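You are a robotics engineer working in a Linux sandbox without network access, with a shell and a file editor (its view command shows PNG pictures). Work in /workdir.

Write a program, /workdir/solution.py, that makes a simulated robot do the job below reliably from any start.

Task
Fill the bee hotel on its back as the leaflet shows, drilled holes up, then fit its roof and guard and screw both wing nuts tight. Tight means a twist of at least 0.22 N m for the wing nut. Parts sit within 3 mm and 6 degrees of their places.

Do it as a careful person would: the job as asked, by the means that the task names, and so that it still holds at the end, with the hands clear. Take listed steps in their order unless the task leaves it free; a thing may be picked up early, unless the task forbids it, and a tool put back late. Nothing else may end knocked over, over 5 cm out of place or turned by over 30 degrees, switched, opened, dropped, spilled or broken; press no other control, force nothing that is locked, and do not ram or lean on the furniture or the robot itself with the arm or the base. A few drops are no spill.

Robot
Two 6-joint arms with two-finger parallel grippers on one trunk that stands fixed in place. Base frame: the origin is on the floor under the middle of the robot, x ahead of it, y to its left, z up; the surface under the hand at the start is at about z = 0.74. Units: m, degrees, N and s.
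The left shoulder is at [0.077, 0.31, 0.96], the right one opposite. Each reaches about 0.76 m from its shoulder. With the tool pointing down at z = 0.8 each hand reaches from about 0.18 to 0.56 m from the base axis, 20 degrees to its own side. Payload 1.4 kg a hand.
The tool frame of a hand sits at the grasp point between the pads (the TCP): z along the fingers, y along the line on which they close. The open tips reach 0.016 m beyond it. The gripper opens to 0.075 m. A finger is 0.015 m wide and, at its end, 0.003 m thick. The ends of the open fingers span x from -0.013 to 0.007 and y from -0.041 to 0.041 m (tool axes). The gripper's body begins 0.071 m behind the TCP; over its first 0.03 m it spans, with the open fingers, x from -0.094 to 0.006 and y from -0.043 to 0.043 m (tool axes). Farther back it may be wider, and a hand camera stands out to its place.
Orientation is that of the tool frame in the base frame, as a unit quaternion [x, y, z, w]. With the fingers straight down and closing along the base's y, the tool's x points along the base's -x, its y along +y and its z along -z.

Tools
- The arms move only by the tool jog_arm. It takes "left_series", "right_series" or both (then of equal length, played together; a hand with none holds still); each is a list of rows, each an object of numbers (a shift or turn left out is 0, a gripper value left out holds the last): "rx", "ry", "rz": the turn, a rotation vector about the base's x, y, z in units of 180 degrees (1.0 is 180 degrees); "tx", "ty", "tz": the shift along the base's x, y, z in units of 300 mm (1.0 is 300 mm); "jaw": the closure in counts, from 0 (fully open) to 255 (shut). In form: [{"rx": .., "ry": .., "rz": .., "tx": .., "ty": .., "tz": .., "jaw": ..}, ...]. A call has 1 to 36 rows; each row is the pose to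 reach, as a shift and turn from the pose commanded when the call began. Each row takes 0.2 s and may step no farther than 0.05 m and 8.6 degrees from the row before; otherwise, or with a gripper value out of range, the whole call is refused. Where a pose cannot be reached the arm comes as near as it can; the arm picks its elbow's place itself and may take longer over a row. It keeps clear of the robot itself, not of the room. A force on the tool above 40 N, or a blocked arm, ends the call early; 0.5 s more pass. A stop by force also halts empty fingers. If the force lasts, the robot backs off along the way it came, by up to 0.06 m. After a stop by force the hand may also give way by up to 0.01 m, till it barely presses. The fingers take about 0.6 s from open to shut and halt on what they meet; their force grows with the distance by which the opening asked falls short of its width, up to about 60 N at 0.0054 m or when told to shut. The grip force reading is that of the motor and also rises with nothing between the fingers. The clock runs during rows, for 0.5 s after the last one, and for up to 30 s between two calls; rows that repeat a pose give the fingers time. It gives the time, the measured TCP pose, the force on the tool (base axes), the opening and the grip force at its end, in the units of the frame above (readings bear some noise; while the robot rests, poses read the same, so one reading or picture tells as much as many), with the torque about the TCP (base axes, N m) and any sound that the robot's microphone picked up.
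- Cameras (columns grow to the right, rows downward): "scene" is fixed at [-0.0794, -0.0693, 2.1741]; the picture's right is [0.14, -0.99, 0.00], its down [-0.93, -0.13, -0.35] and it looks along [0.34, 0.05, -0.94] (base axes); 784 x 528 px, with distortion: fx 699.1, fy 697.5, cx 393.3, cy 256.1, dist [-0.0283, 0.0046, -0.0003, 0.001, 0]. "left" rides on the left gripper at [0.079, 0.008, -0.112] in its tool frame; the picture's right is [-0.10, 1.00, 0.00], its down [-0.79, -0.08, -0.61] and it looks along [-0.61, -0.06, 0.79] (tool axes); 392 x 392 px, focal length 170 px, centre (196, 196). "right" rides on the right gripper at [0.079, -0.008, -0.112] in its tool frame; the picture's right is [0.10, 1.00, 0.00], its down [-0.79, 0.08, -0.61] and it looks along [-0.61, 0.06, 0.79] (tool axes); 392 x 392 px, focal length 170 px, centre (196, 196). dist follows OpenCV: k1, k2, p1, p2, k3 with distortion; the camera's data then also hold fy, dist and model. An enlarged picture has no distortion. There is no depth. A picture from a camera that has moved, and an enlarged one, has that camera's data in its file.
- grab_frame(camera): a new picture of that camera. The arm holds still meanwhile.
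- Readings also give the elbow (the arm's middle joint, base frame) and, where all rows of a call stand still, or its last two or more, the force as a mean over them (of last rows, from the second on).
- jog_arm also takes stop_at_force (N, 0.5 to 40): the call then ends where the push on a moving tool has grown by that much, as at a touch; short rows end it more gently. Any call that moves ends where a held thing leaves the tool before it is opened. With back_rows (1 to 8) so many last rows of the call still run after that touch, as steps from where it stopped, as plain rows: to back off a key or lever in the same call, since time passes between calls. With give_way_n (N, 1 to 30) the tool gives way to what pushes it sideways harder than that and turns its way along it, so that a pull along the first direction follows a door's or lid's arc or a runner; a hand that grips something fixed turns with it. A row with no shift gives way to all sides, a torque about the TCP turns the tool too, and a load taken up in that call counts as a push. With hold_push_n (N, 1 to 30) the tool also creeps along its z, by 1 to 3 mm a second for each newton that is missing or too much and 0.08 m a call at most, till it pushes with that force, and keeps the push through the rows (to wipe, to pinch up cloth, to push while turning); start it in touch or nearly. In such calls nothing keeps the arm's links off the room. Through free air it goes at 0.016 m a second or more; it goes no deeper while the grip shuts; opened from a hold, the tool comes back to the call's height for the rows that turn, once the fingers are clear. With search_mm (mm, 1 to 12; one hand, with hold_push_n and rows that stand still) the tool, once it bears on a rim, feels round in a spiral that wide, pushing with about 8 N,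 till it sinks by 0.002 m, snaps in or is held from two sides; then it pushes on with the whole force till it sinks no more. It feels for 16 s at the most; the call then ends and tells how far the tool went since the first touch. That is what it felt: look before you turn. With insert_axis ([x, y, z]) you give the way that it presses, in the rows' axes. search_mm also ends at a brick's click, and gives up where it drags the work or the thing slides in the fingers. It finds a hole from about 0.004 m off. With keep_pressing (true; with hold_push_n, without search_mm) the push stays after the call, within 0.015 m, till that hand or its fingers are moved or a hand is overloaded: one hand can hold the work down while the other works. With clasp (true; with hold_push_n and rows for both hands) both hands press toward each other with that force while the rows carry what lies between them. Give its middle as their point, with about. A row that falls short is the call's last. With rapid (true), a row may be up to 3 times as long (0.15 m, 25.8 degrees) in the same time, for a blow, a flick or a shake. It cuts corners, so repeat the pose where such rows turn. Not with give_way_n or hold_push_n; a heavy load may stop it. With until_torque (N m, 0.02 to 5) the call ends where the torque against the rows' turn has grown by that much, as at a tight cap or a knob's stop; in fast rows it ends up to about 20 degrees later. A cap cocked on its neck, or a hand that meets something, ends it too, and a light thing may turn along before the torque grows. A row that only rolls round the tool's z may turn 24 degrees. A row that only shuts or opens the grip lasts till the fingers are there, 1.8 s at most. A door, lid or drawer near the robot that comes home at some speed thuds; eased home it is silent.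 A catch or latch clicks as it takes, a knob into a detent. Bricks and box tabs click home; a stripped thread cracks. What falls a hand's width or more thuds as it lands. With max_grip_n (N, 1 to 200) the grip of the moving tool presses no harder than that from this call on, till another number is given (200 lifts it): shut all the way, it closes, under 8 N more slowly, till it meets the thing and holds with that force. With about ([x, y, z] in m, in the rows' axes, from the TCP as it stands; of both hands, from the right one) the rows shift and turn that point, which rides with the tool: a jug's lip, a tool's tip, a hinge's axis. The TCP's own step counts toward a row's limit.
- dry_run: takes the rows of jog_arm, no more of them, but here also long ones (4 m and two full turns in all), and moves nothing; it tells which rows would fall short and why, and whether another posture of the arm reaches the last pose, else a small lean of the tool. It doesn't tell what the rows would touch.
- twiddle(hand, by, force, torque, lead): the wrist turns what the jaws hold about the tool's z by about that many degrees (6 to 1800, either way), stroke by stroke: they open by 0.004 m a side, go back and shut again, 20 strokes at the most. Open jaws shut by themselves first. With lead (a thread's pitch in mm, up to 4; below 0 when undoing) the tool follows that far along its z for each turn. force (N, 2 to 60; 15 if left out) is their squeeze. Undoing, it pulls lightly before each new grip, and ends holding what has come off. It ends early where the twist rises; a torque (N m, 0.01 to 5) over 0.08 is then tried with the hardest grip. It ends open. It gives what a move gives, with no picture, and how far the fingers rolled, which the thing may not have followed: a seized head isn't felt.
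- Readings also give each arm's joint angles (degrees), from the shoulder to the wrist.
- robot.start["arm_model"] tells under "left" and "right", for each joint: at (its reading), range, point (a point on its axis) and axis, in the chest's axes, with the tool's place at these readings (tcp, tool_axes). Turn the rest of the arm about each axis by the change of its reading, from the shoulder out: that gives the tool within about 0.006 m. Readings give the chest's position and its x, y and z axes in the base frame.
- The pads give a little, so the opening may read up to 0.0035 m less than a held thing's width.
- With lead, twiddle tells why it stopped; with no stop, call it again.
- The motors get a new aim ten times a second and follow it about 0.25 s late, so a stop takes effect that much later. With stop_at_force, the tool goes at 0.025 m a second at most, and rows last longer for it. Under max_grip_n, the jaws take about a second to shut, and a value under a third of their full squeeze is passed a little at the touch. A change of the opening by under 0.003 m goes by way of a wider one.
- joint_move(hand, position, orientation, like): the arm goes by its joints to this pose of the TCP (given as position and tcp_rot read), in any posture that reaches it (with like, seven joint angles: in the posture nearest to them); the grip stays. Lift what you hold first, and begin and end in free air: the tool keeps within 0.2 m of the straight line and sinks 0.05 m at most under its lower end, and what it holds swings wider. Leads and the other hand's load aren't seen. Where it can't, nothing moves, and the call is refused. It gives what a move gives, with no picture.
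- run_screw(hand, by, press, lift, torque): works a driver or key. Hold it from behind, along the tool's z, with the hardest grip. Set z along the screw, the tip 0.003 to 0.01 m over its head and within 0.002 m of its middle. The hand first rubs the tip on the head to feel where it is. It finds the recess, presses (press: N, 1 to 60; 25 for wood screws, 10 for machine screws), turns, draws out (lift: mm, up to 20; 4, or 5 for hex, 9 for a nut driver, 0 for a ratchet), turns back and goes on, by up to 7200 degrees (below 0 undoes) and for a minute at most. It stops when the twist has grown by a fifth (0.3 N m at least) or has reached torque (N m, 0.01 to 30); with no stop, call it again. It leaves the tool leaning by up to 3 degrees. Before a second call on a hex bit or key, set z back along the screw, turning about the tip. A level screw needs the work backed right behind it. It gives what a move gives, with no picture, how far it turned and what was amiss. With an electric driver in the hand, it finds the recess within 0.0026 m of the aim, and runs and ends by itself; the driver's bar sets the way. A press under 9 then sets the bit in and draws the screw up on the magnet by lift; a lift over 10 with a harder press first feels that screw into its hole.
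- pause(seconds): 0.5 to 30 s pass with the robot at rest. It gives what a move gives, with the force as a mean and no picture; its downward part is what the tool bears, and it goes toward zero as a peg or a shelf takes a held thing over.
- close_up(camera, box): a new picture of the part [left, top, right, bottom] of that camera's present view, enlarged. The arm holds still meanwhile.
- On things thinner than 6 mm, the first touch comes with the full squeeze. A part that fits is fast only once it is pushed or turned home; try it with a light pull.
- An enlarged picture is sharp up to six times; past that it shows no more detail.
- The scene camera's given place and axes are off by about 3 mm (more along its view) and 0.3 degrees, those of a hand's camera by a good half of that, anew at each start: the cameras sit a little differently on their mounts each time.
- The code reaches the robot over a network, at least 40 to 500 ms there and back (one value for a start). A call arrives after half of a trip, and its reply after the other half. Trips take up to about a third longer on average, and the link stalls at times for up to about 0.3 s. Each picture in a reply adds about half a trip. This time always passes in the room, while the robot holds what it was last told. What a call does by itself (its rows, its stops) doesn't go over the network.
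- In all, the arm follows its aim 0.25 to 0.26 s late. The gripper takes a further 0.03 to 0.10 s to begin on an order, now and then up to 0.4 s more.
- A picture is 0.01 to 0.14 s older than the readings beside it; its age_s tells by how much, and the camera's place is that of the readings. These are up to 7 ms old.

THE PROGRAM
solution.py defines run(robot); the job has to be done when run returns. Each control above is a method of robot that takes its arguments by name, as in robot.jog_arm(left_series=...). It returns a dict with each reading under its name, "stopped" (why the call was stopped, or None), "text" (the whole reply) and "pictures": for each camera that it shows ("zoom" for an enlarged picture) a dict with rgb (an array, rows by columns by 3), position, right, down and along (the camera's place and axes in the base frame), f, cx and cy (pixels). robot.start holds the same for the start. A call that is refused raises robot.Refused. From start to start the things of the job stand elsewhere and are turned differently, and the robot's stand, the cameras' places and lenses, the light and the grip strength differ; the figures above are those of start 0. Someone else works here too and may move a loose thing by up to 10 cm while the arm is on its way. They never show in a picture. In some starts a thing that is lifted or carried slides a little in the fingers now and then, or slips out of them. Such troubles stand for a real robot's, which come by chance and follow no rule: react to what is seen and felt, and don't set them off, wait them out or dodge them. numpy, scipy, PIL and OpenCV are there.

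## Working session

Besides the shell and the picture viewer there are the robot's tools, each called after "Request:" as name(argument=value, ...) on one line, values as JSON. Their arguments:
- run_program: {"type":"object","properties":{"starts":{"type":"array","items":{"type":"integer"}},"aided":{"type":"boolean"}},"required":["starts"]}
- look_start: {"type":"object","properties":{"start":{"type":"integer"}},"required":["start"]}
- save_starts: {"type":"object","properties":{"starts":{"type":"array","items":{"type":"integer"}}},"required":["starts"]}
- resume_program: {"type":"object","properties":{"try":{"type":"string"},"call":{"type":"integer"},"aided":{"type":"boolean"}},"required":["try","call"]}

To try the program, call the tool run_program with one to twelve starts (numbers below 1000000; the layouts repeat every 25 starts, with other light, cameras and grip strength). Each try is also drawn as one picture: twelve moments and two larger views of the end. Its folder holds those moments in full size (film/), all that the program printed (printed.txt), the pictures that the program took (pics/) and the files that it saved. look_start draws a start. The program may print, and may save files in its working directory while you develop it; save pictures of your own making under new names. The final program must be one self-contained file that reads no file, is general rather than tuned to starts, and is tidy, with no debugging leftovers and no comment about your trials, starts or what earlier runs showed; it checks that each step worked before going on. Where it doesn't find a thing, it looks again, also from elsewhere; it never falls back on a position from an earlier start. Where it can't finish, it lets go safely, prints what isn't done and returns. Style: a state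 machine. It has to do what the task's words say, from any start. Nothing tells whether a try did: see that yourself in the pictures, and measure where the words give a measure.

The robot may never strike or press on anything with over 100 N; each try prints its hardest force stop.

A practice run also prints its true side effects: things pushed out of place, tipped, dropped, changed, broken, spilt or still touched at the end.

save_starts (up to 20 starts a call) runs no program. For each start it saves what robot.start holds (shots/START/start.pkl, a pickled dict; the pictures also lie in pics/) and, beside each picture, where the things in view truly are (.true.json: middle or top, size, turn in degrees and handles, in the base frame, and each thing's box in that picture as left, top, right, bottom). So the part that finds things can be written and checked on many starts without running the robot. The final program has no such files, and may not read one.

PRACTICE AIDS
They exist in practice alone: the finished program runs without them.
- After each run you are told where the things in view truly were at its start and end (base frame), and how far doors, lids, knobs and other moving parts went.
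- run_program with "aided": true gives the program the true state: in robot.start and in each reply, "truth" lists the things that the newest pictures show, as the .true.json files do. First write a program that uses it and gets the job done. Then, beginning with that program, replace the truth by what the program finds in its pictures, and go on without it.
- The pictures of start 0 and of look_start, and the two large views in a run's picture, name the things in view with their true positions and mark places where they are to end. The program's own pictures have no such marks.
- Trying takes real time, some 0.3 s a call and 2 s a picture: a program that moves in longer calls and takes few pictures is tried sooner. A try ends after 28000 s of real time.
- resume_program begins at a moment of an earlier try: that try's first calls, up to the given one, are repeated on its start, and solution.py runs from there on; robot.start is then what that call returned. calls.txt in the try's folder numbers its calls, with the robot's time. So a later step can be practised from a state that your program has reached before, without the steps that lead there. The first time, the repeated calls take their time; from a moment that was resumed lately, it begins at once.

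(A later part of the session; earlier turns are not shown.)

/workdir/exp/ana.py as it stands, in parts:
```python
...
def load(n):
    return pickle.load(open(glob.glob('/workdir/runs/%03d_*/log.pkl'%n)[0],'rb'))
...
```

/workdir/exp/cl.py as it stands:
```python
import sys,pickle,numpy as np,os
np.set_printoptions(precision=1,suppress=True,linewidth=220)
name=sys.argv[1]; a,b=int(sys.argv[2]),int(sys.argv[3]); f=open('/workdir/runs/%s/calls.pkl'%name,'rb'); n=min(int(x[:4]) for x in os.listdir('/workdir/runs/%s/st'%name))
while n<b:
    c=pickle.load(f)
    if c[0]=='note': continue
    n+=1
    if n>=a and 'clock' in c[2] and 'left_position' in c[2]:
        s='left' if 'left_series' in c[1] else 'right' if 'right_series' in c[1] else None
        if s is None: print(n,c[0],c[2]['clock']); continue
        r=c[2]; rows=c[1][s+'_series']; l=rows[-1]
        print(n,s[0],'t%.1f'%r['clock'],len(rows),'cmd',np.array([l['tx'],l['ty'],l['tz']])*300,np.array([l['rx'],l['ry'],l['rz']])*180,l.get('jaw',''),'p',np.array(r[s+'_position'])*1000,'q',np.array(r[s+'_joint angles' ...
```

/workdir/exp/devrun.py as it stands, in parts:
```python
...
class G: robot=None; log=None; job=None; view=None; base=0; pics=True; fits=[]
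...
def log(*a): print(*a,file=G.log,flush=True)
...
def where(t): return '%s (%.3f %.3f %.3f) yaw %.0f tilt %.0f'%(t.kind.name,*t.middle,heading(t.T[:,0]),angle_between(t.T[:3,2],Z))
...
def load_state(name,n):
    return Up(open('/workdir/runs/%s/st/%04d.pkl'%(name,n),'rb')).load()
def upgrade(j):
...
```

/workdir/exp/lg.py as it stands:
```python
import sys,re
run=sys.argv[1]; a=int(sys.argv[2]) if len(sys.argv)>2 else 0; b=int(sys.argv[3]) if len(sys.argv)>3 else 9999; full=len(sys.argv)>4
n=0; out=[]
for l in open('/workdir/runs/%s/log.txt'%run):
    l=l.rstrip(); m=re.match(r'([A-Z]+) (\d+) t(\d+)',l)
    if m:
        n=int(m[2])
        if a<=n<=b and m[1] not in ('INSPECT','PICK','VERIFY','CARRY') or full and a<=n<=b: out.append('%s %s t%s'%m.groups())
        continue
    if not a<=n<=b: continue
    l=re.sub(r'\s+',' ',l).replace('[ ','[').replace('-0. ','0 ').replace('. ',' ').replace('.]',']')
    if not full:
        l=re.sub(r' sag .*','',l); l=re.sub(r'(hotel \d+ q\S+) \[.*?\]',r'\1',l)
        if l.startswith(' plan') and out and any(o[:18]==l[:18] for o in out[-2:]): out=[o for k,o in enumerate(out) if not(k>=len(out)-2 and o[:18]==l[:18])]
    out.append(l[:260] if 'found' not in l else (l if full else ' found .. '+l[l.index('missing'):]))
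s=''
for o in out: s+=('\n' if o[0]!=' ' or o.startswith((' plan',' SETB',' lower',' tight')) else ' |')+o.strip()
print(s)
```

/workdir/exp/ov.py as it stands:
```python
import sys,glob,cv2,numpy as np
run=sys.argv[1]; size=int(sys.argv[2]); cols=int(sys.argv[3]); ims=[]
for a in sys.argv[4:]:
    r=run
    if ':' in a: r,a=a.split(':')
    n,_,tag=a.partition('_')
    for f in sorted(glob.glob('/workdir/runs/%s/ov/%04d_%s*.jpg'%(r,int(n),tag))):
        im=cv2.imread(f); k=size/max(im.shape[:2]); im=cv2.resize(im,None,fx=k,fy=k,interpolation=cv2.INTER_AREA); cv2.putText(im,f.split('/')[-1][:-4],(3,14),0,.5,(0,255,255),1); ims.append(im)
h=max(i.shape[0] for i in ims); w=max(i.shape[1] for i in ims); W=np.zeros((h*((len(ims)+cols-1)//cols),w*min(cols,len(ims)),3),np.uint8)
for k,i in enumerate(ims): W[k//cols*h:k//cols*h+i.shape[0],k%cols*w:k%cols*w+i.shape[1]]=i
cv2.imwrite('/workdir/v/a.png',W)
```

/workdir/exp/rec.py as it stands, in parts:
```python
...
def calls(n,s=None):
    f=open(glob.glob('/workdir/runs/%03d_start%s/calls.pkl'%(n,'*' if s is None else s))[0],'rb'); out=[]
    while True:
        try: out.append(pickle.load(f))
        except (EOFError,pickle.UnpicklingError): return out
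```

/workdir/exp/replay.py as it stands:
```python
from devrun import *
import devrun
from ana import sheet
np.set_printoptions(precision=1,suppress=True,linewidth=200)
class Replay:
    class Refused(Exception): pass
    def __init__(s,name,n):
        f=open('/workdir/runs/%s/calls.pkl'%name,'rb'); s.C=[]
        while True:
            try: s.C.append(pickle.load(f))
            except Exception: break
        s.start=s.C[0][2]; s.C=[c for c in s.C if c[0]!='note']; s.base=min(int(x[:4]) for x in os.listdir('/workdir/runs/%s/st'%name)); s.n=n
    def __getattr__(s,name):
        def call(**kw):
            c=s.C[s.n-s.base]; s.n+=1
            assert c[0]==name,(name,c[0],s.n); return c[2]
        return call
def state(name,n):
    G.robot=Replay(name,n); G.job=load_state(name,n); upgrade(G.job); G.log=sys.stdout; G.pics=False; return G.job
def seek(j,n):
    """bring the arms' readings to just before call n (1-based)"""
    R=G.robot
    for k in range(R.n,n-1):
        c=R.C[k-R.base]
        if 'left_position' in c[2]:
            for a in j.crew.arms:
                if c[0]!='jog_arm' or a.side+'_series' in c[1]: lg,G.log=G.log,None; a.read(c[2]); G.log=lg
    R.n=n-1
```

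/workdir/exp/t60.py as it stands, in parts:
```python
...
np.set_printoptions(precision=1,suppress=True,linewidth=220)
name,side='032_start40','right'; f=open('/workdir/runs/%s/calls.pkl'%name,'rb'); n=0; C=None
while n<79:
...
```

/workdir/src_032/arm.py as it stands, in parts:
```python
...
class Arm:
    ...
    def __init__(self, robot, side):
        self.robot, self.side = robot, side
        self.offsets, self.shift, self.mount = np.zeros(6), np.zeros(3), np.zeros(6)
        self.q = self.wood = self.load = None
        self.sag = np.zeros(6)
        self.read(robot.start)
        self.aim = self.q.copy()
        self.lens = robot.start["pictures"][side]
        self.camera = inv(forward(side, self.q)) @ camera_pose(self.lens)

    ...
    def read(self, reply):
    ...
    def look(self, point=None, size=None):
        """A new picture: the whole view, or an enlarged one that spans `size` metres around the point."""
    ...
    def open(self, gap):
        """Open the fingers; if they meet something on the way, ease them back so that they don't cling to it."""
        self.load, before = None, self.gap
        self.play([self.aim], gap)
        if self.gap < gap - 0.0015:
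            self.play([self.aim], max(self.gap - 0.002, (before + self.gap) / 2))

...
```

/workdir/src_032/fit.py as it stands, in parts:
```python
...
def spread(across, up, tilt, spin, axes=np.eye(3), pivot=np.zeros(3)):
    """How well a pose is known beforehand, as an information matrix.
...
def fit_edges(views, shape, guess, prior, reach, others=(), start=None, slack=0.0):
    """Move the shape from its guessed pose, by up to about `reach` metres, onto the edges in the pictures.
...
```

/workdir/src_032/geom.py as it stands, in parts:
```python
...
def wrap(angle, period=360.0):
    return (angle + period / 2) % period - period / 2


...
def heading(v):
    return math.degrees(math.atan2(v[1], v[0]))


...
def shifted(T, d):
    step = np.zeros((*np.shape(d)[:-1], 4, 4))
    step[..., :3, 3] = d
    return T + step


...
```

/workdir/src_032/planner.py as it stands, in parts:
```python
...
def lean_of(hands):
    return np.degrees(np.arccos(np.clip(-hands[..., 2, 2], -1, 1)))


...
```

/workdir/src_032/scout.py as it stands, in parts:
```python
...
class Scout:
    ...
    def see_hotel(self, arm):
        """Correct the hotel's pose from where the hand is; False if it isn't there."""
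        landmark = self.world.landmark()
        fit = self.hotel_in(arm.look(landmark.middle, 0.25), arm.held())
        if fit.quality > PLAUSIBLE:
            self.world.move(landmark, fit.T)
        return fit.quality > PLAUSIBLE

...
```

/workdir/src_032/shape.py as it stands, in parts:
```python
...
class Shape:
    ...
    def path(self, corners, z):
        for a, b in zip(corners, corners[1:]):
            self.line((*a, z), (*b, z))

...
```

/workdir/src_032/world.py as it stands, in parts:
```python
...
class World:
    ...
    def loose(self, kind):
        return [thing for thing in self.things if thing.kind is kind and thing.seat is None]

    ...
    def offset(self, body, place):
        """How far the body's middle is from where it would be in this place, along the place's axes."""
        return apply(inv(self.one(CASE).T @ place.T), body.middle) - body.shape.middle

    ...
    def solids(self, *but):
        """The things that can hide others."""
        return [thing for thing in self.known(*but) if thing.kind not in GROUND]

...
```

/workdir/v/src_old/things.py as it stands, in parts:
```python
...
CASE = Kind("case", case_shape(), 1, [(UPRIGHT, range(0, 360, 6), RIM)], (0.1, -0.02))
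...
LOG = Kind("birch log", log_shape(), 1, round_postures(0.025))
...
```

```bash
cd /workdir; python exp/ov.py 032_start100 330 3 669_hotel 670_part 672_hotel 673_part 675_hotel 676_part; cat > exp/t62.py <<'E'
from replay import *
j=state('032_start100',685); w=j.world
for t in w.loose(LOG): print(where(t), w.offset(t,j.places[0])*1000, t.T[2,2], (inv(w.one(CASE).T)@t.T)[:3,3]*1000)
print(j.places[0].T[:3,3]*1000)
E
cd exp; python t62.py; cat ../src/things.py
```

```text
birch log (0.394 -0.105 0.782) yaw -0 tilt 0 [ 3.9 -3.9 -1.7] 0.9999993087405163 [-32.5  26.9  10.3]
[-36.5  31.   12. ]
from shape import *

TABLE, TRAY = 0.74, 0.748
LENGTH = 0.058
RIM, FLOOR, PEG_TOP, STUD_TOP, STUD_X = 0.072, 0.012, 0.038, 0.094, 0.0786
CANE_PEGS = [(-0.0365 + i * 0.0212, -0.031 + j * 0.0135) for j in (1, -1) for i in (1, 0, -1)]
TUBE_PEGS = [(0.0365 + i * 0.016, 0.031 + j * 0.01325) for j in (1, -1) for i in (1, -1)]
LUG_TOP, SEPARATOR_TOP = 0.0587, 0.032
GUARD_PLATE = 0.007
TRAY_HALF = (0.16, 0.15)
TABLE_FRONT, TABLE_LEFT, TABLE_RIGHT = -0.207, 0.368, -0.962


def case_shape():
    s = Shape(0.005)
    outer, inner, groove, half = (0.085, 0.074), (0.0691, 0.0583), (0.0741, 0.0632), 0.0046
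    s.box(-outer[0], outer[0], -outer[1], outer[1], 0, FLOOR, False)
    for a in (-1, 1):
        s.box(a * groove[0], a * outer[0], -outer[1], outer[1], 0, RIM, False)
        s.box(-outer[0], outer[0], a * groove[1], a * outer[1], 0, RIM, False)
        for b in (-1, 1):
            s.box(a * inner[0], a * outer[0], b * half, b * outer[1], 0, RIM, False)
            s.box(a * half, a * outer[0], b * inner[1], b * outer[1], 0, RIM, False)
            s.path([(a * x, b * y) for x, y in ((groove[0], 0), (groove[0], half), (inner[0], half), inner,
                                                (half, inner[1]), (half, groove[1]), (0, groove[1]))], RIM)
            s.line((a * outer[0], b * outer[1], 0), (a * outer[0], b * outer[1], RIM))
            s.line((a * inner[0], b * half, FLOOR), (a * inner[0], b * half, RIM))
            s.line((a * half, b * inner[1], FLOOR), (a * half, b * inner[1], RIM))
        s.cylinder(a * STUD_X, 0, 0.0029, RIM, STUD_TOP)
        s.prism([(a * 0.017, 0.074), (a * 0.027, 0.074), (a * 0.028, 0.083), (a * 0.0117, 0.083)], 0, LUG_TOP, False)
    for pegs, radius in ((CANE_PEGS, 0.0047), (TUBE_PEGS, 0.0082)):
        for x, y in pegs:
            s.cylinder(x, y, radius, FLOOR, PEG_TOP - 0.0008)
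            s.ring(x, y, PEG_TOP, radius - 0.0009)
    s.box(0.0353, 0.0377, -inner[1], -0.005, FLOOR, SEPARATOR_TOP, False)
    for z in (0, RIM):
        s.path([(a * outer[0], b * outer[1]) for a, b in ((1, 1), (-1, 1), (-1, -1), (1, -1), (1, 1))], z)
    return s


def divider_shape(half, notch_up):
    s, t, n = Shape(), 0.0039, 0.0047
    edge, root, back = (LENGTH, LENGTH - 0.0292, 0) if notch_up else (0, 0.0292, LENGTH)
    outline = [(-half, back), (half, back), (half, edge), (n, edge), (n, root), (-n, root), (-n, edge), (-half, edge)]
    s.plate(outline, t)
    s.box(-half, half, -t, t, root, back, False)
    for a in (-1, 1):
        s.box(a * n, a * half, -t, t, 0, LENGTH, False)
    return s


def pipe_shape(radius, bore):
    s = Shape(0.003)
    s.cylinder(0, 0, radius, 0, LENGTH)
    for z, inward in ((0, 0.0005), (LENGTH, -0.0005)):
        s.ring(0, 0, z + inward, radius - 0.0002)
        s.ring(0, 0, z, bore)
    return s


def block_shape():
    s = Shape()
    s.box(-0.0144, 0.0144, -0.0254, 0.0254, 0, LENGTH)
    return s


def log_shape():
    s = Shape()
    s.cylinder(0, 0, 0.025, 0, LENGTH)
    for z in (0.0003, LENGTH - 0.0003):
        s.ring(0, 0, z, 0.0248)
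    return s


ROOF_FOOT, ROOF_APEX, ROOF_BOARD, ROOF_TOP, TONGUE_FOOT = 0.0868, 0.0461, 0.0092, 0.0865, 0.0057


def roof_shape():
    s = Shape(0.005)
    s.prism([(-ROOF_FOOT, 0), (ROOF_FOOT, 0), (0, ROOF_APEX)], 0, 0.06)
    s.prism([(-0.0103, 0), (-0.0157, -0.009), (0.0157, -0.009), (0.0103, 0)], TONGUE_FOOT, 0.06)
    out = unit([ROOF_APEX, ROOF_FOOT])
    end = vec(0.0983, ROOF_APEX * (1 - 0.0983 / ROOF_FOOT))
    for a in (-1, 1):
        s.prism([(0, ROOF_APEX), end * (a, 1), (end + out * ROOF_BOARD) * (a, 1),
                 (0, ROOF_APEX + ROOF_BOARD / out[1])], 0, ROOF_TOP)
    return s


def guard_shape():
    s = Shape(0.005)
    outer, inner, bar = (0.0868, 0.0719), (0.0712, 0.0602), 0.009
    for z in (0, GUARD_PLATE):
        s.path([(a * outer[0], b * outer[1]) for a, b in ((1, 1), (-1, 1), (-1, -1), (1, -1), (1, 1))], z)
        for b in (-1, 1):
            s.path([(a * inner[0], b * y) for a, y in ((1, bar), (-1, bar), (-1, inner[1]), (1, inner[1]), (1, bar))], z)
    for a in (-1, 1):
        s.box(a * inner[0], a * outer[0], -outer[1], outer[1], 0, GUARD_PLATE, False)
        s.box(-outer[0], outer[0], a * inner[1], a * outer[1], 0, GUARD_PLATE, False)
        s.ring(a * STUD_X, 0, GUARD_PLATE, 0.0035)
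    s.box(-outer[0], outer[0], -bar, bar, 0, GUARD_PLATE, False)
    s.box(-0.0287, 0.0287, -0.0056, 0.0056, GUARD_PLATE, 0.0223)
    return s


def nut_shape():
    s = Shape(0.002)
    s.cylinder(0, 0, 0.0072, 0, 0.0115)
    for z in (0, 0.0115):
        s.ring(0, 0, z, 0.0071)
        s.ring(0, 0, z, 0.0036)
    for a in (-1, 1):
        wing = [(a * x, z) for x, z in ((0.0072, 0.0028), (0.0119, 0.0043), (0.0177, 0.0127), (0.0162, 0.0203),
                                        (0.0114, 0.0203), (0.0072, 0.0115))]
        s.plate(wing, 0.0016)
        s.solid([(x, y, z) for x, z in wing for y in (-0.0016, 0.0016)])
    return s


def tray_shape():
    s = Shape(0.006)
    s.box(-TRAY_HALF[0], TRAY_HALF[0], -TRAY_HALF[1], TRAY_HALF[1], 0, TRAY - TABLE)
    for x, radius, row in ((-0.119, 0.004, np.arange(-0.121, 0.12, 0.048)), (-0.053, 0.007, np.arange(-0.063, 0.12, 0.058))):
        for y in row:
            s.cylinder(x, y, radius, 0.008, 0.018)
            s.ring(x, y, 0.018, radius)
    for x in (0.08, 0.135):
        for y in (0.01, 0.09):
            s.box(x - 0.011, x + 0.011, y - 0.009, y + 0.009, 0.008, 0.018, False)
    s.path([(0.25, TABLE_LEFT), (TABLE_FRONT, TABLE_LEFT), (TABLE_FRONT, -0.3)], 0)
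    return s


def board_shape():
    s = Shape(0.006)
    s.box(-TRAY_HALF[0], TRAY_HALF[0], -TRAY_HALF[1], TRAY_HALF[1], 0, TRAY - TABLE)
    for y in (-0.047, 0.113):
        s.box(-0.103, -0.001, y - 0.005, y + 0.005, 0.008, 0.017)
    for x in (-0.103, -0.025):
        s.cylinder(x, -0.113, 0.002, 0.008, 0.018)
    return s


def leaflet_shape():
    s = Shape(0.008)
    s.solid([(x, y, z) for x, z in ((0, 0), (0.149, 0.26), (0.17, 0)) for y in (-0.21, 0.21)])
    s.line((0, -0.21, 0.003), (0, 0.21, 0.003))
    for y in (-0.21, 0.21):
        s.line((0, y, 0.003), (0.149, y, 0.26))
    return s


FINGER = ((0.016, -0.005, 0.0045, 0.0022), (-0.015, -0.029, 0.007, 0.0068), (-0.06, -0.08, 0.009, 0.024))


@functools.lru_cache(None)
def hand_shape(gap_mm):
    """The fingers, each a thin tip on a thick root, and the gripper's body, in the tool frame."""
    s = Shape()
    for side in (-1, 1):
        for pair in zip(FINGER, FINGER[1:]):
            s.solid([(x, side * (gap_mm / 2000 + y), z) for z, x0, x1, thick in pair for x in (x0, x1) for y in (0, thick)])
    s.box(-0.094, 0.009, -0.06, 0.06, -0.2, -0.061, False)
    return s


@functools.lru_cache(None)
def hand_spheres(gap_mm, camera_side):
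    """Balls that fill the hand, as rows of x, y, z and radius in the tool frame."""
    rows, table = [], np.array(FINGER)[::-1].T
    for z in (0.0147, 0.01, 0.004, -0.003, -0.011, -0.02, -0.03, -0.042, -0.054):
        x0, x1, thick = (np.interp(z, table[0], column) for column in table[1:])
        for x in np.linspace(x0 + thick / 2, x1 - thick / 2, round((x1 - x0) / max(0.004, 1.2 * thick)) + 1):
            rows += [(x, side * (gap_mm / 2000 + thick / 2), z, thick / 2) for side in (-1, 1)]
    rows += [(x, y, -0.076, 0.02) for x in (-0.08, -0.056, -0.032, -0.008) for y in (-0.032, -0.011, 0.011, 0.032)]
    rows += [(-0.08, 0, -0.103, 0.018)] + [(x, 0, -0.128, 0.01) for x in (0.01, 0.035, 0.06)]
    rows += [(-0.044, 0, z, 0.04) for z in (-0.11, -0.14, -0.17, -0.2, -0.24)]
    return np.array(rows + [(0.087, camera_side * 0.008, -0.124, 0.019)])


def wrist_shape():
    """The room that a hand takes behind its fingers, with its camera and a margin."""
    s = Shape()
    s.box(-0.11, 0.025, -0.07, 0.07, -0.3, -0.05, False)
    s.box(0, 0.12, -0.035, 0.035, -0.16, -0.09, False)
    return s


def counter_shape():
    """The kitchen counter at the table's front left corner, in the tray's frame."""
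    s = Shape()
    s.box(-0.8, TABLE_FRONT + 0.002, TABLE_LEFT - 0.018, 0.95, 0, 0.172, False)
    return s


def trunk_shape():
    s = Shape()
    s.box(-0.3, 0.155, -0.435, 0.435, 0.6, 0.89, False)
    for y in (-0.3, 0.3):
        s.cylinder(0.06, y, 0.065, 0.885, 1.025)
    return s
```

View /workdir/v/a.png

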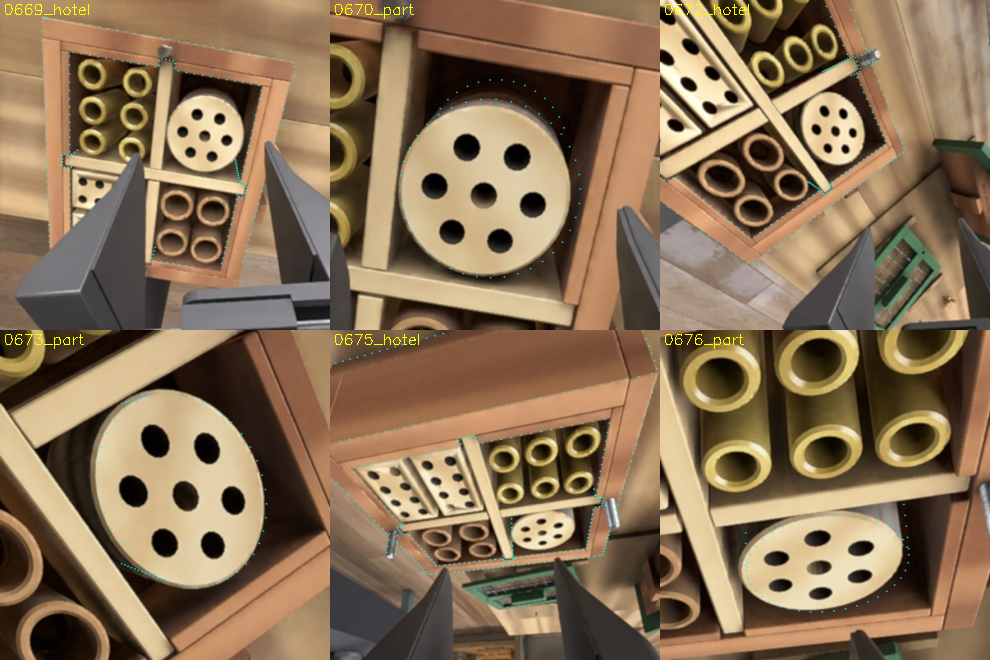

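```bash
cd /workdir; ls runs/032_start100 | head -20; ls runs/032_start100/film runs/032_start100/pics | head -30; cat exp/ends.py; ls shots/0 shots/0/pics; python - <<'E'
import json
d=json.load(open('/workdir/shots/0/pics/000_scene.true.json')) if __import__('os').path.exists('/workdir/shots/0/pics/000_scene.true.json') else None
print(str(d)[:1500])
E
```

```text
calls.pkl
calls.txt
film
film.png
log.txt
ov
pics
printed.txt
solution.py
st
runs/032_start100/film:
00_0s.png
01_53s.png
02_112s.png
03_195s.png
04_278s.png
05_434s.png
06_605s.png
07_922s.png
08_1084s.png
09_1271s.png
10_1596s.png
11_1791s.png

runs/032_start100/pics:
000_left.json
000_left.png
000_right.json
000_right.png
000_scene.json
000_scene.png
005_left.json
005_left.png
007_zoom.json
007_zoom.png
010_zoom.json
010_zoom.png
012_zoom.json
012_zoom.png
015_zoom.json
import sys,glob,cv2,numpy as np
ims=[]
for s in sys.argv[2:]:
    f=sorted(glob.glob('/workdir/runs/%s_start%s/ov/*_hotel.jpg'%(sys.argv[1],s)))[-1]
    im=cv2.resize(cv2.imread(f),(250,250),interpolation=cv2.INTER_AREA); cv2.putText(im,s,(3,16),0,.6,(0,255,255),2); ims.append(im)
ims+=[0*ims[0]]*(-len(ims)%4)
cv2.imwrite('/workdir/v/a.png',np.vstack([np.hstack(ims[k:k+4]) for k in range(0,len(ims),4)]))
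shots/0:
pics
start.pkl

shots/0/pics:
000_left.json
000_left.png
000_left.true.json
000_right.json
000_right.png
000_right.true.json
000_scene.json
000_scene.png
000_scene.true.json
{'time_s': 0.0, 'things': [{'name': 'hotel case', 'centre': [0.501, -0.04, 0.787], 'size': [0.17, 0.157, 0.094], 'yaw': 89.0, 'tilt': 0, 'foot_top_z': [0.74, 0.834], 'box': [375, 184, 457, 270]}, {'name': 'long divider', 'centre': [0.603, 0.289, 0.777], 'size': [0.147, 0.008, 0.058], 'yaw': -90.0, 'tilt': 0, 'foot_top_z': [0.748, 0.806], 'box': [245, 157, 313, 180]}, {'name': 'short divider', 'centre': [0.548, 0.289, 0.777], 'size': [0.125, 0.008, 0.058], 'yaw': -90.0, 'tilt': 0, 'foot_top_z': [0.748, 0.806], 'box': [244, 180, 304, 201]}, {'name': 'bamboo cane', 'centre': [0.505, 0.112, 0.777], 'size': [0.018, 0.018, 0.058], 'yaw': 65.0, 'tilt': 0, 'foot_top_z': [0.748, 0.806], 'box': [345, 210, 355, 227]}, {'name': 'bamboo cane', 'centre': [0.37, 0.192, 0.777], 'size': [0.018, 0.018, 0.058], 'yaw': 174.0, 'tilt': 0, 'foot_top_z': [0.748, 0.806], 'box': [297, 264, 308, 280]}, {'name': 'bamboo cane', 'centre': [0.409, 0.056, 0.748], 'size': [0.018, 0.018, 0.058], 'yaw': -180.0, 'tilt': 90, 'foot_top_z': [0.737, 0.76], 'box': [355, 262, 383, 273]}, {'name': 'bamboo cane', 'centre': [0.383, 0.272, 0.777], 'size': [0.018, 0.018, 0.058], 'yaw': 92.0, 'tilt': 0, 'foot_top_z': [0.748, 0.806], 'box': [261, 253, 273, 270]}, {'name': 'bamboo cane', 'centre': [0.311, 0.429, 0.769], 'size': [0.018, 0.018, 0.058], 'yaw': 45.0, 'tilt': 0, 'foot_top_z': [0.74, 0.798], 'box': [180, 276, 196, 292]}, {'name': 'bamboo cane', 'centre': [0.412, 0.136, 0.777], 'size': [0.018, 0.018, 0.058], 'yaw':
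```

```bash
cd /workdir/exp; cat > t63.py <<'E'
from replay import *
import re
for path in sorted(glob.glob('/workdir/runs/03[12]_start*/log.txt')):
    L=open(path).read().split('\n'); name=path.split('/')[-2]
    ks=[i for i,l in enumerate(L) if re.match(r'VERIFY \d+ .*#14$',l)]
    if not ks: continue
    i=ks[-1]; n=int(L[i].split()[1]); low=[l for l in L[:i] if l.startswith('    lower')][-1]; pl=[l for l in L[:i] if l.startswith('    plan')][-1]
    j=state(name,n); G.log=open('/dev/null','w'); arm=j.crew.active; R=G.robot
    k=n+1
    while R.C[k-1-R.base][0]=='jog_arm': k+=1
    seek(j,k); j.scout.see_hotel(arm); part=j.thing
    view=arm.look(part.middle,.12); others=j.world.solids(part); c=j.world.one(CASE).T
    fits=[fit_edges([view],part.shape,shifted(part.T,c[:3,0]*x),spread(.003,.0005,.3,1),.003,others) for x in (-.006,-.003,0,.003,.006)]
    f=max(fits,key=lambda f:f.quality)
    g=inv(c)@arm.T
    print(name,'q%.2f'%f.quality,c[:3,:3].T@(f.middle-part.middle)*1000,'closing %.0f'%wrap(heading(g[:,1]),180),'lean %.0f'%lean_of(arm.T),low[14:90])
E
python t63.py
```

```text
031_start12 q0.91 [-0.4  1.2  1.1] closing -0 lean 1 goal 19 ok (-1.1 -0.1 53) (-0.9 -0.5 31) (-1.4 0.2 15)
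031_start14 q0.92 [-2.   0.7  0.9] closing 60 lean 5 goal 19 ok (-1.1 0.0 53) (-0.6 -0.3 31) (-1.0 0.5 16)
031_start16 q0.92 [ 1.1 -2.2  0.8] closing 30 lean 24 goal 19 ok (0.4 -0.7 50) (0.1 -0.3 29) (-0.0 -0.2 14)
031_start17 q0.92 [-0.5 -1.4  0.8] closing -45 lean 10 goal 19 ok (-0.5 -1.2 54) (0.1 -0.5 31) (-0.1 -0.3 17)
031_start18 q0.96 [-0.4 -1.5  0.6] closing -30 lean 10 goal 19 ok (-0.1 -1.4 53) (-0.2 -1.4 31) (0.1 -1.2 15)
031_start19 q0.91 [-0.3  1.2  1. ] closing -30 lean 1 goal 19 ok (-0.4 0.9 53) (-0.2 0.7 30) (0.2 0.9 15)
031_start21 q0.91 [-1.1 -1.3  1.2] closing 30 lean 5 goal 19 ok (-0.8 -0.8 54) (-0.7 -1.0 32) (-0.6 -1.1 15)
031_start22 q0.93 [1.6 1.5 0.6] closing -30 lean 5 goal 19 ok (0.5 0.4 53) (0.3 -0.2 32) (1.3 0.7 15)
031_start23 q0.93 [ 1.1 -0.1  1.1] closing 30 lean 3 goal 19 ok (0.1 1.1 52) (1.2 0.6 28) (0.6 1.0 13)
032_start100 q0.70 [ 3.4 -1.8  0.5] closing -75 lean 15 goal 19 ok (1.4 1.4 55) (1.8 0.5 30) (2.0 0.3 19)
032_start101 q0.71 [ 0.1 -1.9  0.6] closing -75 lean 16 goal 19 ok (0.6 -1.4 52) (0.5 -2.1 29) (0.3 -1.2 18)
032_start102 q0.71 [ 0.4 -1.3 -0. ] closing 90 lean 5 goal 19 ok (1.8 -1.2 54) (1.0 -0.5 32) (1.0 -0.8 20)
032_start103 q0.94 [ 3.3 -1.1  0.8] closing -60 lean 9 goal 19 ok (1.0 -0.3 50) (1.2 -0.2 31) (0.8 -0.3 20)
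032_start105 q0.97 [0.3 1.3 0.8] closing 15 lean 0 goal 19 ok (0.3 1.5 50) (0.2 0.9 30) (-0.1 -0.2 19)
032_start107 q0.96 [0.9 0.9 0.8] closing -15 lean 5 goal 19 ok (0.8 0.6 54) (0.9 0.9 32) (0.5 0.5 20)
032_start38 q0.97 [-1.6 -1.7  0.6] closing -30 lean 31 goal 19 ok (-0.1 -0.1 53) (-0.4 -1.3 31) (-0.3 0.3 19)
032_start42 q0.95 [-0.6 -0.6  0.9] closing -15 lean 10 goal 19 ok (-1.4 -1.4 51) (-0.5 0.3 32) (-0.8 -0.2 19)
032_start45 q0.66 [ 0.4 -1.4 -0.4] closing 15 lean 0 goal 19 ok (0.1 -0.8 52) (0.6 -0.7 31) (0.1 -1.3 19)
```

```bash
cd /workdir; python exp/lg.py 032_start108 100 2000 full | cut -c1-520 | grep -v "^INSPECT [0-9]* t[0-9]*$\|^CHOOSE" | head -50; ls runs/032_start108/ov | awk -F_ '$1>=140' | tr '\n' ' '
```

```text
plan l nesting tube (0.375 0.132 0.769) yaw -0 tilt 0 r0.36 lean 5 skew 0 gap 46 -> spot (0.36 0.56) yaw 45 tilt 0 lean 5 cost 9.5 0.8s
INSPECT 120 t173 |again 124 q0.94 2 [0.1 0.1 0 0 0 0.1]
plan l nesting tube (0.375 0.132 0.769) yaw 0 tilt 0 r0.36 lean 5 skew 0 gap 46 -> spot (0.36 0.56) yaw 45 tilt 0 lean 5 cost 9.5 0.7s
PICK 124 t211 |glance 127 q0.88 [0 -0.9 -0.9 0.2 -0.4 0 ] |grasp 130 [0.4 -0.1 0.2 -0.1 0.3 0.1] gap 21.8 of 24.0 sag [0 0 -0.1 0.1 0 0 ]
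CARRY 130 t227 |load q0.89 [-0.9 -0.2 0.1 0.1 0.2 0 ]
plan r bamboo cane (0.381 -0.012 0.769) yaw -0 tilt 0 r0.43 lean 0 skew 0 gap 40 -> spot (0.37 -0.50) yaw -30 tilt 0 lean 0 cost 9.5 0.6s
INSPECT 137 t244 |again 142 q0.97 2 [0.6 1.6 -0.4 0 -0.1 -0.1]
plan r bamboo cane (0.381 -0.010 0.769) yaw -0 tilt 0 r0.43 lean 5 skew 0 gap 40 -> spot (0.37 -0.50) yaw -30 tilt 0 lean 5 cost 9.5 0.6s
PICK 142 t257 |glance 145 q0.71 [-1 -0.8 -0.6 0 0.1 0 ] |grasp 148 [-0.1 -1.6 -0.1 -0.1 0 -0.1] gap 15.9 of 18.0 sag [0.1 0 0 -0.1 0.1 0 ]
CARRY 148 t273 |load q0.81 [0.6 1 -0.7 -0.1 0.6 0 ]
plan l case (0.494 0.079 0.788) yaw -91 tilt 0 r0.49 lean 10 skew 0 gap 38 -> spot (0.43 0.06) yaw 90 tilt 0 lean 10 cost 21.9 0.3s
INSPECT 155 t288 |again 162 q0.94 3 [0.8 0.4 0.8 -0.1 -0.2 0.1]
plan l case (0.495 0.080 0.788) yaw -91 tilt 0 r0.49 lean 10 skew 0 gap 38 -> spot (0.43 0.06) yaw 90 tilt 0 lean 10 cost 21.9 0.3s
PICK 162 t305 |glance 165 q0.93 [0.4 -0.9 1 -0.1 0 -0.3] |grasp 169 [1.7 -0.5 1.7 -0.2 -0.1 0.3] gap 15.7 of 15.7 sag [-0.1 0 -0.1 0.1 0 0 ]
CARRY 169 t320 |load q0.85 [-0.3 -0.5 0.9 0.3 0 0.1]
plan l long divider (0.655 0.393 0.778) yaw 90 tilt 0 r0.60 lean 21 skew 21 gap 30 -> place lean 0 cost 9.9 0.2s
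INSPECT 178 t346 |again 182 q0.96 2 [0.6 0 0.6 0 -0.1 -0.1]
plan l long divider (0.656 0.393 0.778) yaw 90 tilt 0 r0.60 lean 21 skew 21 gap 30 -> place lean 0 cost 9.9 0.0s
PICK 182 t354 |glance 185 q0.83 [-0.2 -0.5 0.6 0 0.1 -0.1] |! 188 stopped in row 6 (left hand): the held thing left the tool; the commanded pose is now the measured one |grasp 189 [0.4 1.6 0.5 0.1 -0.2 -0.1] gap 0.8 of 7.8 sag [-0.1 -0.1 -0.3 0.1 -0.1 -0.3]
SETBACK 189 Slip the long divider left the fingers
RECOVER 189 t372
SEARCH 191 t374 |found missing {'long divider': 1} 2s |found missing {'long divider': 1} 1s |found missing {'long divider': 1} 1s |found missing {'long divider': 1} 1s
SURVEY 217 t433 |again 306 q0.91 66 [-0.4 2.3 0.6 0 0.2 0 ] |found tray(0.522 0.340 t0 q0.56), leaflet(0.846 0.034 t0 q0.86), board(0.513 -0.207 t0 q0.58), guard(0.420 -0.186 t2 q0.88), roof(0.660 -0.302 t1 q0.81), tube(0.331 0.266 t0 q0.99), cane(0.524 0.422 t0 q0.99), tube(0.428 0.324 t0 q0.99), tube(0.729 0.364 t0 q0.98), cane(0.459 0.235 t0 q0.98), cane(0.473 0.486 t0 q0.97), cane(0.331 0.353 t0 q0.97), tube(0.582 0.198 t0 q0.95), cane(0.441 0.195 t0 q0.93), cane(0.391 -0.335 t0 q0.91), divider(0.600 0.392 t0 q
plan NONE
SURVEY 326 t609 |again 415 q0.92 66 [0.9 0.4 -0.1 0 0 0 ] |found tray(0.521 0.339 t0 q0.59), leaflet(0.846 0.034 t0 q0.88), board(0.514 -0.207 t0 q0.59), guard(0.420 -0.186 t2 q0.89), roof(0.662 -0.304 t1 q0.82), cane(0.524 0.422 t0 q0.99), tube(0.428 0.324 t0 q0.99), cane(0.390 -0.336 t0 q0.98), cane(0.474 0.488 t1 q0.98), tube(0.331 0.266 t0 q0.98), cane(0.440 0.195 t0 q0.97), tube(0.582 0.198 t0 q0.96), cane(0.459 0.235 t0 q0.96), cane(0.331 0.353 t0 q0.95), tube(0.729 0.364 t0 q0.94), block(0.538 0.567 t1 q0.90
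plan NONE
SURVEY 435 t785 |again 524 q0.91 66 [-1 -0.3 -0.4 0 0 0 ] |found tray(0.521 0.341 t0 q0.58), leaflet(0.849 0.030 t0 q0.88), board(0.514 -0.206 t0 q0.57), guard(0.421 -0.188 t2 q0.90), roof(0.661 -0.303 t1 q0.81), cane(0.525 0.422 t1 q1.00), tube(0.427 0.325 t0 q0.99), tube(0.331 0.266 t0 q0.98), cane(0.459 0.235 t0 q0.97), tube(0.582 0.198 t0 q0.96), cane(0.331 0.353 t0 q0.95), cane(0.440 0.195 t0 q0.95), cane(0.474 0.487 t0 q0.95), cane(0.391 -0.335 t0 q0.93), tube(0.729 0.364 t0 q0.90), block(0.538 0.566 t0 q0.89
plan l long divider (0.313 0.379 0.769) yaw 90 tilt 0 r0.26 lean 10 skew 0 gap 30 -> place lean 10 cost 1.5 0.0s
INSPECT 543 t950 |again 547 q0.35 2 [0.9 -1.9 0.4 0.1 0.1 0.2]
SEARCH 547 t960 |! 554 left hand out of reach, approached as far as the arm can: row 10 (row 10: the arm would meet the robot's body; short by 0.007 m and 5.0 degrees)
SETBACK 554 Setback left hand out of reach, approached as far as the arm can
RECOVER 554 t974
SEARCH 556 t976 |found divider(0.317 0.190 t0 q0.63) missing {} 3s
plan l long divider (0.317 0.190 0.770) yaw 90 tilt 0 r0.28 lean 0 skew 0 gap 30 -> place lean 0 cost 1.1 0.0s
INSPECT 564 t990 |again 568 q0.59 2 [1.8 1.7 -0.1 0.1 -0.2 0 ]
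plan l long divider (0.319 0.192 0.769) yaw 90 tilt 0 r0.28 lean 0 skew 0 gap 30 -> place lean 0 cost 1.1 0.0s
PICK 568 t1001 |glance 571 q0.60 [-5.4 2.7 -0.1 0.2 1.8 -0.1] |glance 573 q0.59 [-0.2 -0.3 -0.2 0.2 0.7 -0.2] |grasp 575 [-0.6 0.9 0.4 0 0 0 ] gap 0.0 of 7.8 sag [0 0.6 -0.6 0.2 0.1 0 ]
SETBACK 575 Setback the fingers missed the long divider
RECOVER 575 t1015
plan l long divider (0.314 0.194 0.769) yaw 90 tilt 2 r0.28 lean 2 skew 0 gap 30 -> place lean 0 cost 1.5 0.0s
INSPECT 577 t1018 |again 581 q0.63 2 [2.8 1.1 0 0 -0.9 -0.2]
plan l long divider (0.317 0.195 0.769) yaw 90 tilt 2 r0.28 lean 2 skew 0 gap 30 -> place lean 0 cost 1.5 0.0s
PICK 581 t1025 |glance 584 q0.70 [4.3 3.7 0.6 0.3 -2.1 0.5] |glance 586 q0.73 [0 2.1 0.5 0.2 -0.7 0.1] |grasp 588 [-0.5 -0.7 -0.4 -0.1 0.4 0.2] gap 0.1 of 7.8 sag [-0.2 0.2 0.1 -0.7 -0.2 -0.1]
SETBACK 588 Setback the fingers missed the long divider
RECOVER 588 t1041
plan l long divider (0.320 0.201 0.770) yaw 90 tilt 2 r0.28 lean 11 skew 0 gap 30 -> place lean 10 cost 2.2 0.0s
INSPECT 590 t1045 |again 594 q0.50 2 [2.7 -3 -2.8 -0.8 5.5 -0.2]
SEARCH 594 t1052 |found divider(0.317 0.348 t2 q0.59) missing {} 3s
plan l long divider (0.317 0.348 0.776) yaw 91 tilt 2 r0.26 lean 10 skew 0 gap 30 -> place lean 10 cost 2.3 0.1s
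0142_again0.jpg 0142_again1.jpg 0145_glance.jpg 0151_load.jpg 0162_again0.jpg 0162_again1.jpg 0162_again2.jpg 0165_glance.jpg 0174_load.jpg 0182_again0.jpg 0182_again1.jpg 0185_glance.jpg 0199_plan.jpg 0205_plan.jpg 0211_plan.jpg 0217_plan.jpg 0306_plan.jpg 0313_plan.jpg 0319_plan.jpg 0326_plan.jpg 0415_plan.jpg 0421_plan.jpg 0428_plan.jpg 0435_plan.jpg 0524_plan.jpg 0531_plan.jpg 0537_plan.jpg 0543_plan.jpg 0547_again0.jpg 0547_again1.jpg 0564_plan.jpg 0568_again0.jpg 0568_again1.jpg 0571_glance.jpg 0573_glance.jpg 0581_again0.jpg 0581_again1.jpg 0584_glance.jpg 0586_glance.jpg 0594_again0.jpg 0594_again1.jpg 0602_plan.jpg 0606_again0.jpg 0606_again1.jpg 0609_glance.jpg 0611_glance.jpg 0619_again0.jpg 0619_again1.jpg 0627_plan.jpg 0633_plan.jpg 0637_again0.jpg 0637_again1.jpg 0640_glance.jpg 0644_again0.jpg 0644_again1.jpg 0652_plan.jpg 0658_plan.jpg 0664_plan.jpg 0670_plan.jpg 
```

```bash
cd /workdir; python - <<'E'
import cv2,glob,numpy as np
R='/workdir/runs/032_start108/'
fs=[R+'ov/0182_again0.jpg',R+'ov/0185_glance.jpg']+[glob.glob(R+'pics/%03d_*.png'%n)[0] for n in (193,195,197,199)]
ims=[cv2.resize(cv2.imread(f),(330,330),interpolation=cv2.INTER_AREA) for f in fs]
cv2.imwrite('v/a.png',np.vstack([np.hstack(ims[:3]),np.hstack(ims[3:])]))
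E
python exp/cl.py 032_start108 183 191 | cut -c1-200; python exp/lg.py 032_start101 0 330 | cut -c1-400 | grep -i -A6 "slip"
```

```text
183 l t359.4 20 cmd [-24.7  92.7 -76.3] [  52.3   37.9 -119.2] 154 p [643.1 402.7 841. ] q [ -6.3  61.1  47.6  51.1  87.9 -96.4] F [1.9 0.4 0.3] gap 29.5 
184 l t362.7 13 cmd [ 1.4 -2.6  5.3] [ 0.  -0.4 -0.3]  p [642.2 401.  838. ] q [ -6.3  61.3  47.7  51.1  87.7 -96.4] F [-1.  -0.3 -1.1] gap 29.5 
186 l t365.4 8 cmd [ 13.4  -0.1 -36.5] [0.1 0.2 0. ]  p [655.5 401.3 801.2] q [ -6.   68.8  41.4  50.1  88.  -96.4] F [-6.8 -0.8  0.1] gap 29.5 
187 l t367.6 1 cmd [0. 0. 0.] [0. 0. 0.] 255 p [655.2 401.4 805.7] q [ -6.1  68.5  41.   50.8  88.1 -96.2] F [ 0.7 -0.4  1.6] gap 12.8 
188 l t369.3 7 cmd [ 1.7  2.1 40.4] [ 0.2 -0.9  0.1]  p [653.3 404.9 833.7] q [ -6.4  68.4  34.7  57.8  88.1 -96.3] F [-5.  -0.8  0. ] gap 0.8 stopped in row 6 (left hand): the held thing left the too
189 pause 371.5
190 l t372.5 1 cmd [0. 0. 0.] [0. 0. 0.] 222 p [652.5 404.3 832.4] q [ -6.3  68.3  35.   57.8  88.1 -96.3] F [-0.6 -0.7  0.1] gap 9.6 
191 l t374.0 4 cmd [ 0.2  0.4 21.3] [-0.1 -0.2 -0.2]  p [652.6 404.6 851. ] q [ -6.4  68.2  31.   61.6  88.1 -96.2] F [-0.3  0.1 -0.7] gap 9.6 
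SETBACK 188 Slip the short divider left the fingers
RECOVER 188 t379
SEARCH 190 t381 |found .. missing {} 1s
CHOOSE 198 t397 |again 202 q0.92 2 [-0.5 0.3 0.3 0.1 0.1 0.2]
plan l short divider (0.500 0.390 0.778) yaw 90 tilt 0 r0.45 lean 0 skew 0 gap 30 -> place lean 0 cost 1.2 0.0s |glance 205 q0.87 [0.3 0.6 -0.7 0.2 0.3 -0.2] |grasp 208 [-0.5 -0.1 0.4 -0.2 0 0.1] gap 7.5 of 7.8 |side q0.77 [1.1 1.4 -0.4 0.2 -0.2 0.1] across 0.81 |hotel 210 q0.83 both q0.84 [-3 0.3 2.3 -0.1 -3.8 -0.1] SLID foot [-1.6 4.3 88.3] |side q0.72 [2.4 0.1 -3 0.2 -0.3 0.1] across 0.71 |hote
lower 230 goal 0 ok (-0.7 -0.4 52) (0.1 -0.2 32) (-0.1 -0.7 9) (-0.0 0.4 1) |hotel 235 q0.85 |part 236 q1.00 [0.5 0.3 1 0.5 0.4 0.1]
CHOOSE 236 t477 |again 240 q0.95 2 [0.3 0.3 -0.2 0.1 0 -0.2]Traceback (most recent call last):
  File "<stdin>", line 3, in <module>
IndexError: list index out of range
```

```bash
cd /workdir; ls runs/032_start108/pics | grep png | awk -F_ '$1>=180 && $1<=222' | tr '\n' ' '; cat > exp/pic.py <<'E'
# raw pictures of calls: python exp/pic.py RUN size cols call...
import sys,pickle,os,cv2,numpy as np
name=sys.argv[1]; size=int(sys.argv[2]); cols=int(sys.argv[3]); want=list(map(int,sys.argv[4:])); f=open('/workdir/runs/%s/calls.pkl'%name,'rb'); n=min(int(x[:4]) for x in os.listdir('/workdir/runs/%s/st'%name)); ims=[]
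while n<max(want):
    c=pickle.load(f)
    if c[0]=='note': continue
    n+=1
    if n in want:
        for p in c[2].get('pictures',{}).values():
            im=cv2.resize(np.ascontiguousarray(p['rgb'][...,::-1]),(size,size),interpolation=cv2.INTER_AREA); cv2.putText(im,str(n),(3,14),0,.5,(0,255,255),1); ims.append(im)
ims+=[0*ims[0]]*(-len(ims)%cols)
cv2.imwrite('/workdir/v/a.png',np.vstack([np.hstack(ims[k:k+cols]) for k in range(0,len(ims),cols)]))
E
python exp/pic.py 032_start108 330 3 182 185 192 193 194 195 196 197 198 199
```

```text
186_zoom.png 188_zoom.png 190_zoom.png 194_zoom.png 204_zoom.png 211_zoom.png 213_zoom.png 216_zoom.png 
```

View /workdir/v/a.png

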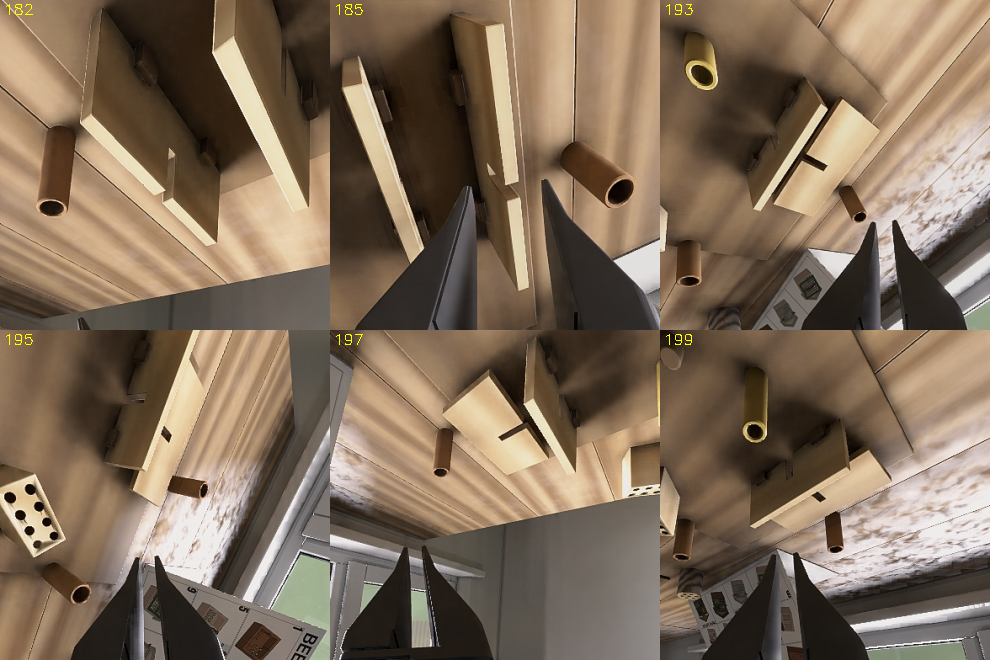

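```bash
cd /workdir; for f in $(grep -l "held thing left" runs/0{27,28,29,30,31,32}_start*/log.txt 2>/dev/null); do echo "== $f"; grep -B6 "held thing left the tool; the" $f | grep -E "plan|left the tool|^[A-Z]+ " | tail -n 40 | cut -c1-150 | awk '/plan/{p=$0} /^[A-Z]/{s=$0} /left the tool/{print p; print "      " s, $2, $3,$4,$5,$6}'; done; python exp/cl.py 032_start101 183 189 | cut -c1-170
```

```text
== runs/027_start56/log.txt
    plan l birch log (0.778 0.272 0.769) yaw 0 tilt 0 r0.72 lean 61 skew 14 gap 72 -> spot (0.37 0.53) yaw 30 tilt 0 lean 60 cost 21.4 0.2s
      PICK 205 t434 cpu105 #14 211 stopped in row 3
== runs/028_start10/log.txt
    plan r roof (0.607 -0.351 0.785) yaw -118 tilt 1 r0.55 lean 21 skew 21 gap 31 -> place lean 0 cost 10.6 0.0s
      PICK 617 t1136 cpu95 #15 624 stopped in row 3
    plan r roof (0.607 -0.351 0.785) yaw -118 tilt 1 r0.55 lean 21 skew 21 gap 31 -> place lean 0 cost 10.6 0.0s
      PICK 617 t1136 cpu95 #15 625 Setback stopped in row
    plan r roof (0.607 -0.351 0.785) yaw -118 tilt 1 r0.55 lean 21 skew 21 gap 31 -> place lean 0 cost 10.6 0.0s
      CARRY 626 t1155 cpu95 #15 627 stopped in row 34
== runs/028_start4/log.txt
    plan l bamboo cane (0.442 0.180 0.768) yaw -0 tilt 0 r0.40 lean 0 skew 0 gap 40 -> place lean 1 cost 1.5 0.3s
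      CARRY 225 t402 cpu69 #2 226 stopped in row 11
== runs/028_start59/log.txt
    plan r roof (0.605 -0.384 0.788) yaw -133 tilt 1 r0.55 lean 14 skew 14 gap 31 -> place lean 0 cost 8.1 0.0s
      PICK 585 t1048 cpu83 #15 592 stopped in row 3
    plan r roof (0.605 -0.384 0.788) yaw -133 tilt 1 r0.55 lean 14 skew 14 gap 31 -> place lean 0 cost 8.1 0.0s
      PICK 585 t1048 cpu83 #15 593 Setback stopped in row
== runs/028_start7/log.txt
    plan l nesting tube (0.681 0.286 0.768) yaw -0 tilt 0 r0.62 lean 24 skew 14 gap 46 -> place lean 20 cost 8.9 0.2s
      PICK 438 t818 cpu87 #10 444 stopped in row 3
    plan l nesting tube (0.681 0.286 0.768) yaw -0 tilt 0 r0.62 lean 24 skew 14 gap 46 -> place lean 20 cost 8.9 0.2s
      PICK 438 t818 cpu87 #10 445 Setback stopped in row
== runs/031_start16/log.txt
    plan l drilled block (0.413 0.322 0.770) yaw 145 tilt 8 r0.35 lean 8 skew 0 gap 51 -> place lean 1 cost 2.7 0.1s
      CARRY 594 t1030 cpu107 #13 595 stopped in row 9
    plan l birch log (0.604 0.125 0.770) yaw -2 tilt 13 r0.57 lean 12 skew 14 gap 72 -> place lean 20 cost 8.5 0.2s
      PICK 662 t1154 cpu113 #14 668 stopped in row 3
    plan r roof (0.542 -0.456 0.790) yaw -90 tilt 1 r0.51 lean 12 skew 7 gap 31 -> place lean 10 cost 4.6 0.0s
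      CARRY 724 t1268 cpu116 #15 725 stopped in row 8
== runs/031_start17/log.txt
    plan r wing nut (0.407 -0.086 0.830) yaw 9 tilt 2 r0.41 lean 19 skew 0 gap 36 -> place lean 20 cost 9.3 0.1s
      CARRY 1199 t2591 cpu178 #18 1202 stopped in row 5
    plan r wing nut (0.394 -0.004 0.831) yaw 2 tilt 1 r0.45 lean 50 skew 0 gap 57 -> spot (0.40 -0.31) yaw -90 tilt 12 lean 38 cost 15.8 2.7s
      CARRY 1336 t2869 cpu225 #18 1337 stopped in row 6
== runs/031_start18/log.txt
    plan r guard (0.363 -0.333 0.766) yaw 87 tilt 1 r0.30 lean 1 skew 0 gap 33 -> place lean 0 cost 0.6 0.0s
      PICK 675 t1249 cpu93 #16 681 stopped in row 5
== runs/032_start101/log.txt
    plan l short divider (0.500 0.393 0.777) yaw 90 tilt 0 r0.45 lean 0 skew 0 gap 30 -> place lean 0 cost 1.2 0.0s
      CARRY 186 t374 cpu56 #1 187 stopped in row 9
    plan l drilled block (0.369 0.501 0.776) yaw 146 tilt 17 r0.37 lean 17 skew 0 gap 51 -> place lean 0 cost 1.7 0.1s
      PICK 553 t1135 cpu95 #12 559 stopped in row 5
== runs/032_start108/log.txt
    plan l long divider (0.656 0.393 0.778) yaw 90 tilt 0 r0.60 lean 21 skew 21 gap 30 -> place lean 0 cost 9.9 0.0s
      PICK 182 t354 cpu63 #0 188 stopped in row 6
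184 l t370.6 7 cmd [  1.    0.3 -31.7] [ 0.2  0.3 -0.2]  p [502.  412.5 808.5] q [-19.8  51.1  70.5  57.2  88.9  67.8] F [0.5 0.3 1.3] gap 30.3 
185 l t371.8 1 cmd [0. 0. 0.] [0. 0. 0.] 255 p [500.3 412.6 808.5] q [-19.9  51.2  70.5  57.6  88.9  67.8] F [-0.6  0.6  0. ] gap 7.1 
186 l t373.6 5 cmd [ 1.3  0.8 36.7] [-0.1 -0.4  0.2]  p [502.4 413.3 839.3] q [-19.9  49.5  66.2  63.4  88.9  67.8] F [-0.4  0.4 -0.1] gap 7.0 
187 l t376.3 27 cmd [-117.7 -372.2   58.9] [   0.9   -1.4 -120.7]  p [502.5 323.  950.3] q [-7.2 39.3 58.1 73.9 88.8 41.9] F [6.9 1.  1.6] gap 0.0 stopped in row 9 (left 
188 pause 378.6
189 l t379.8 1 cmd [0. 0. 0.] [0. 0. 0.] 224 p [501.9 323.1 949.6] q [-7.2 39.4 58.2 73.9 88.9 42. ] F [0.9 0.3 0. ] gap 10.1 
```

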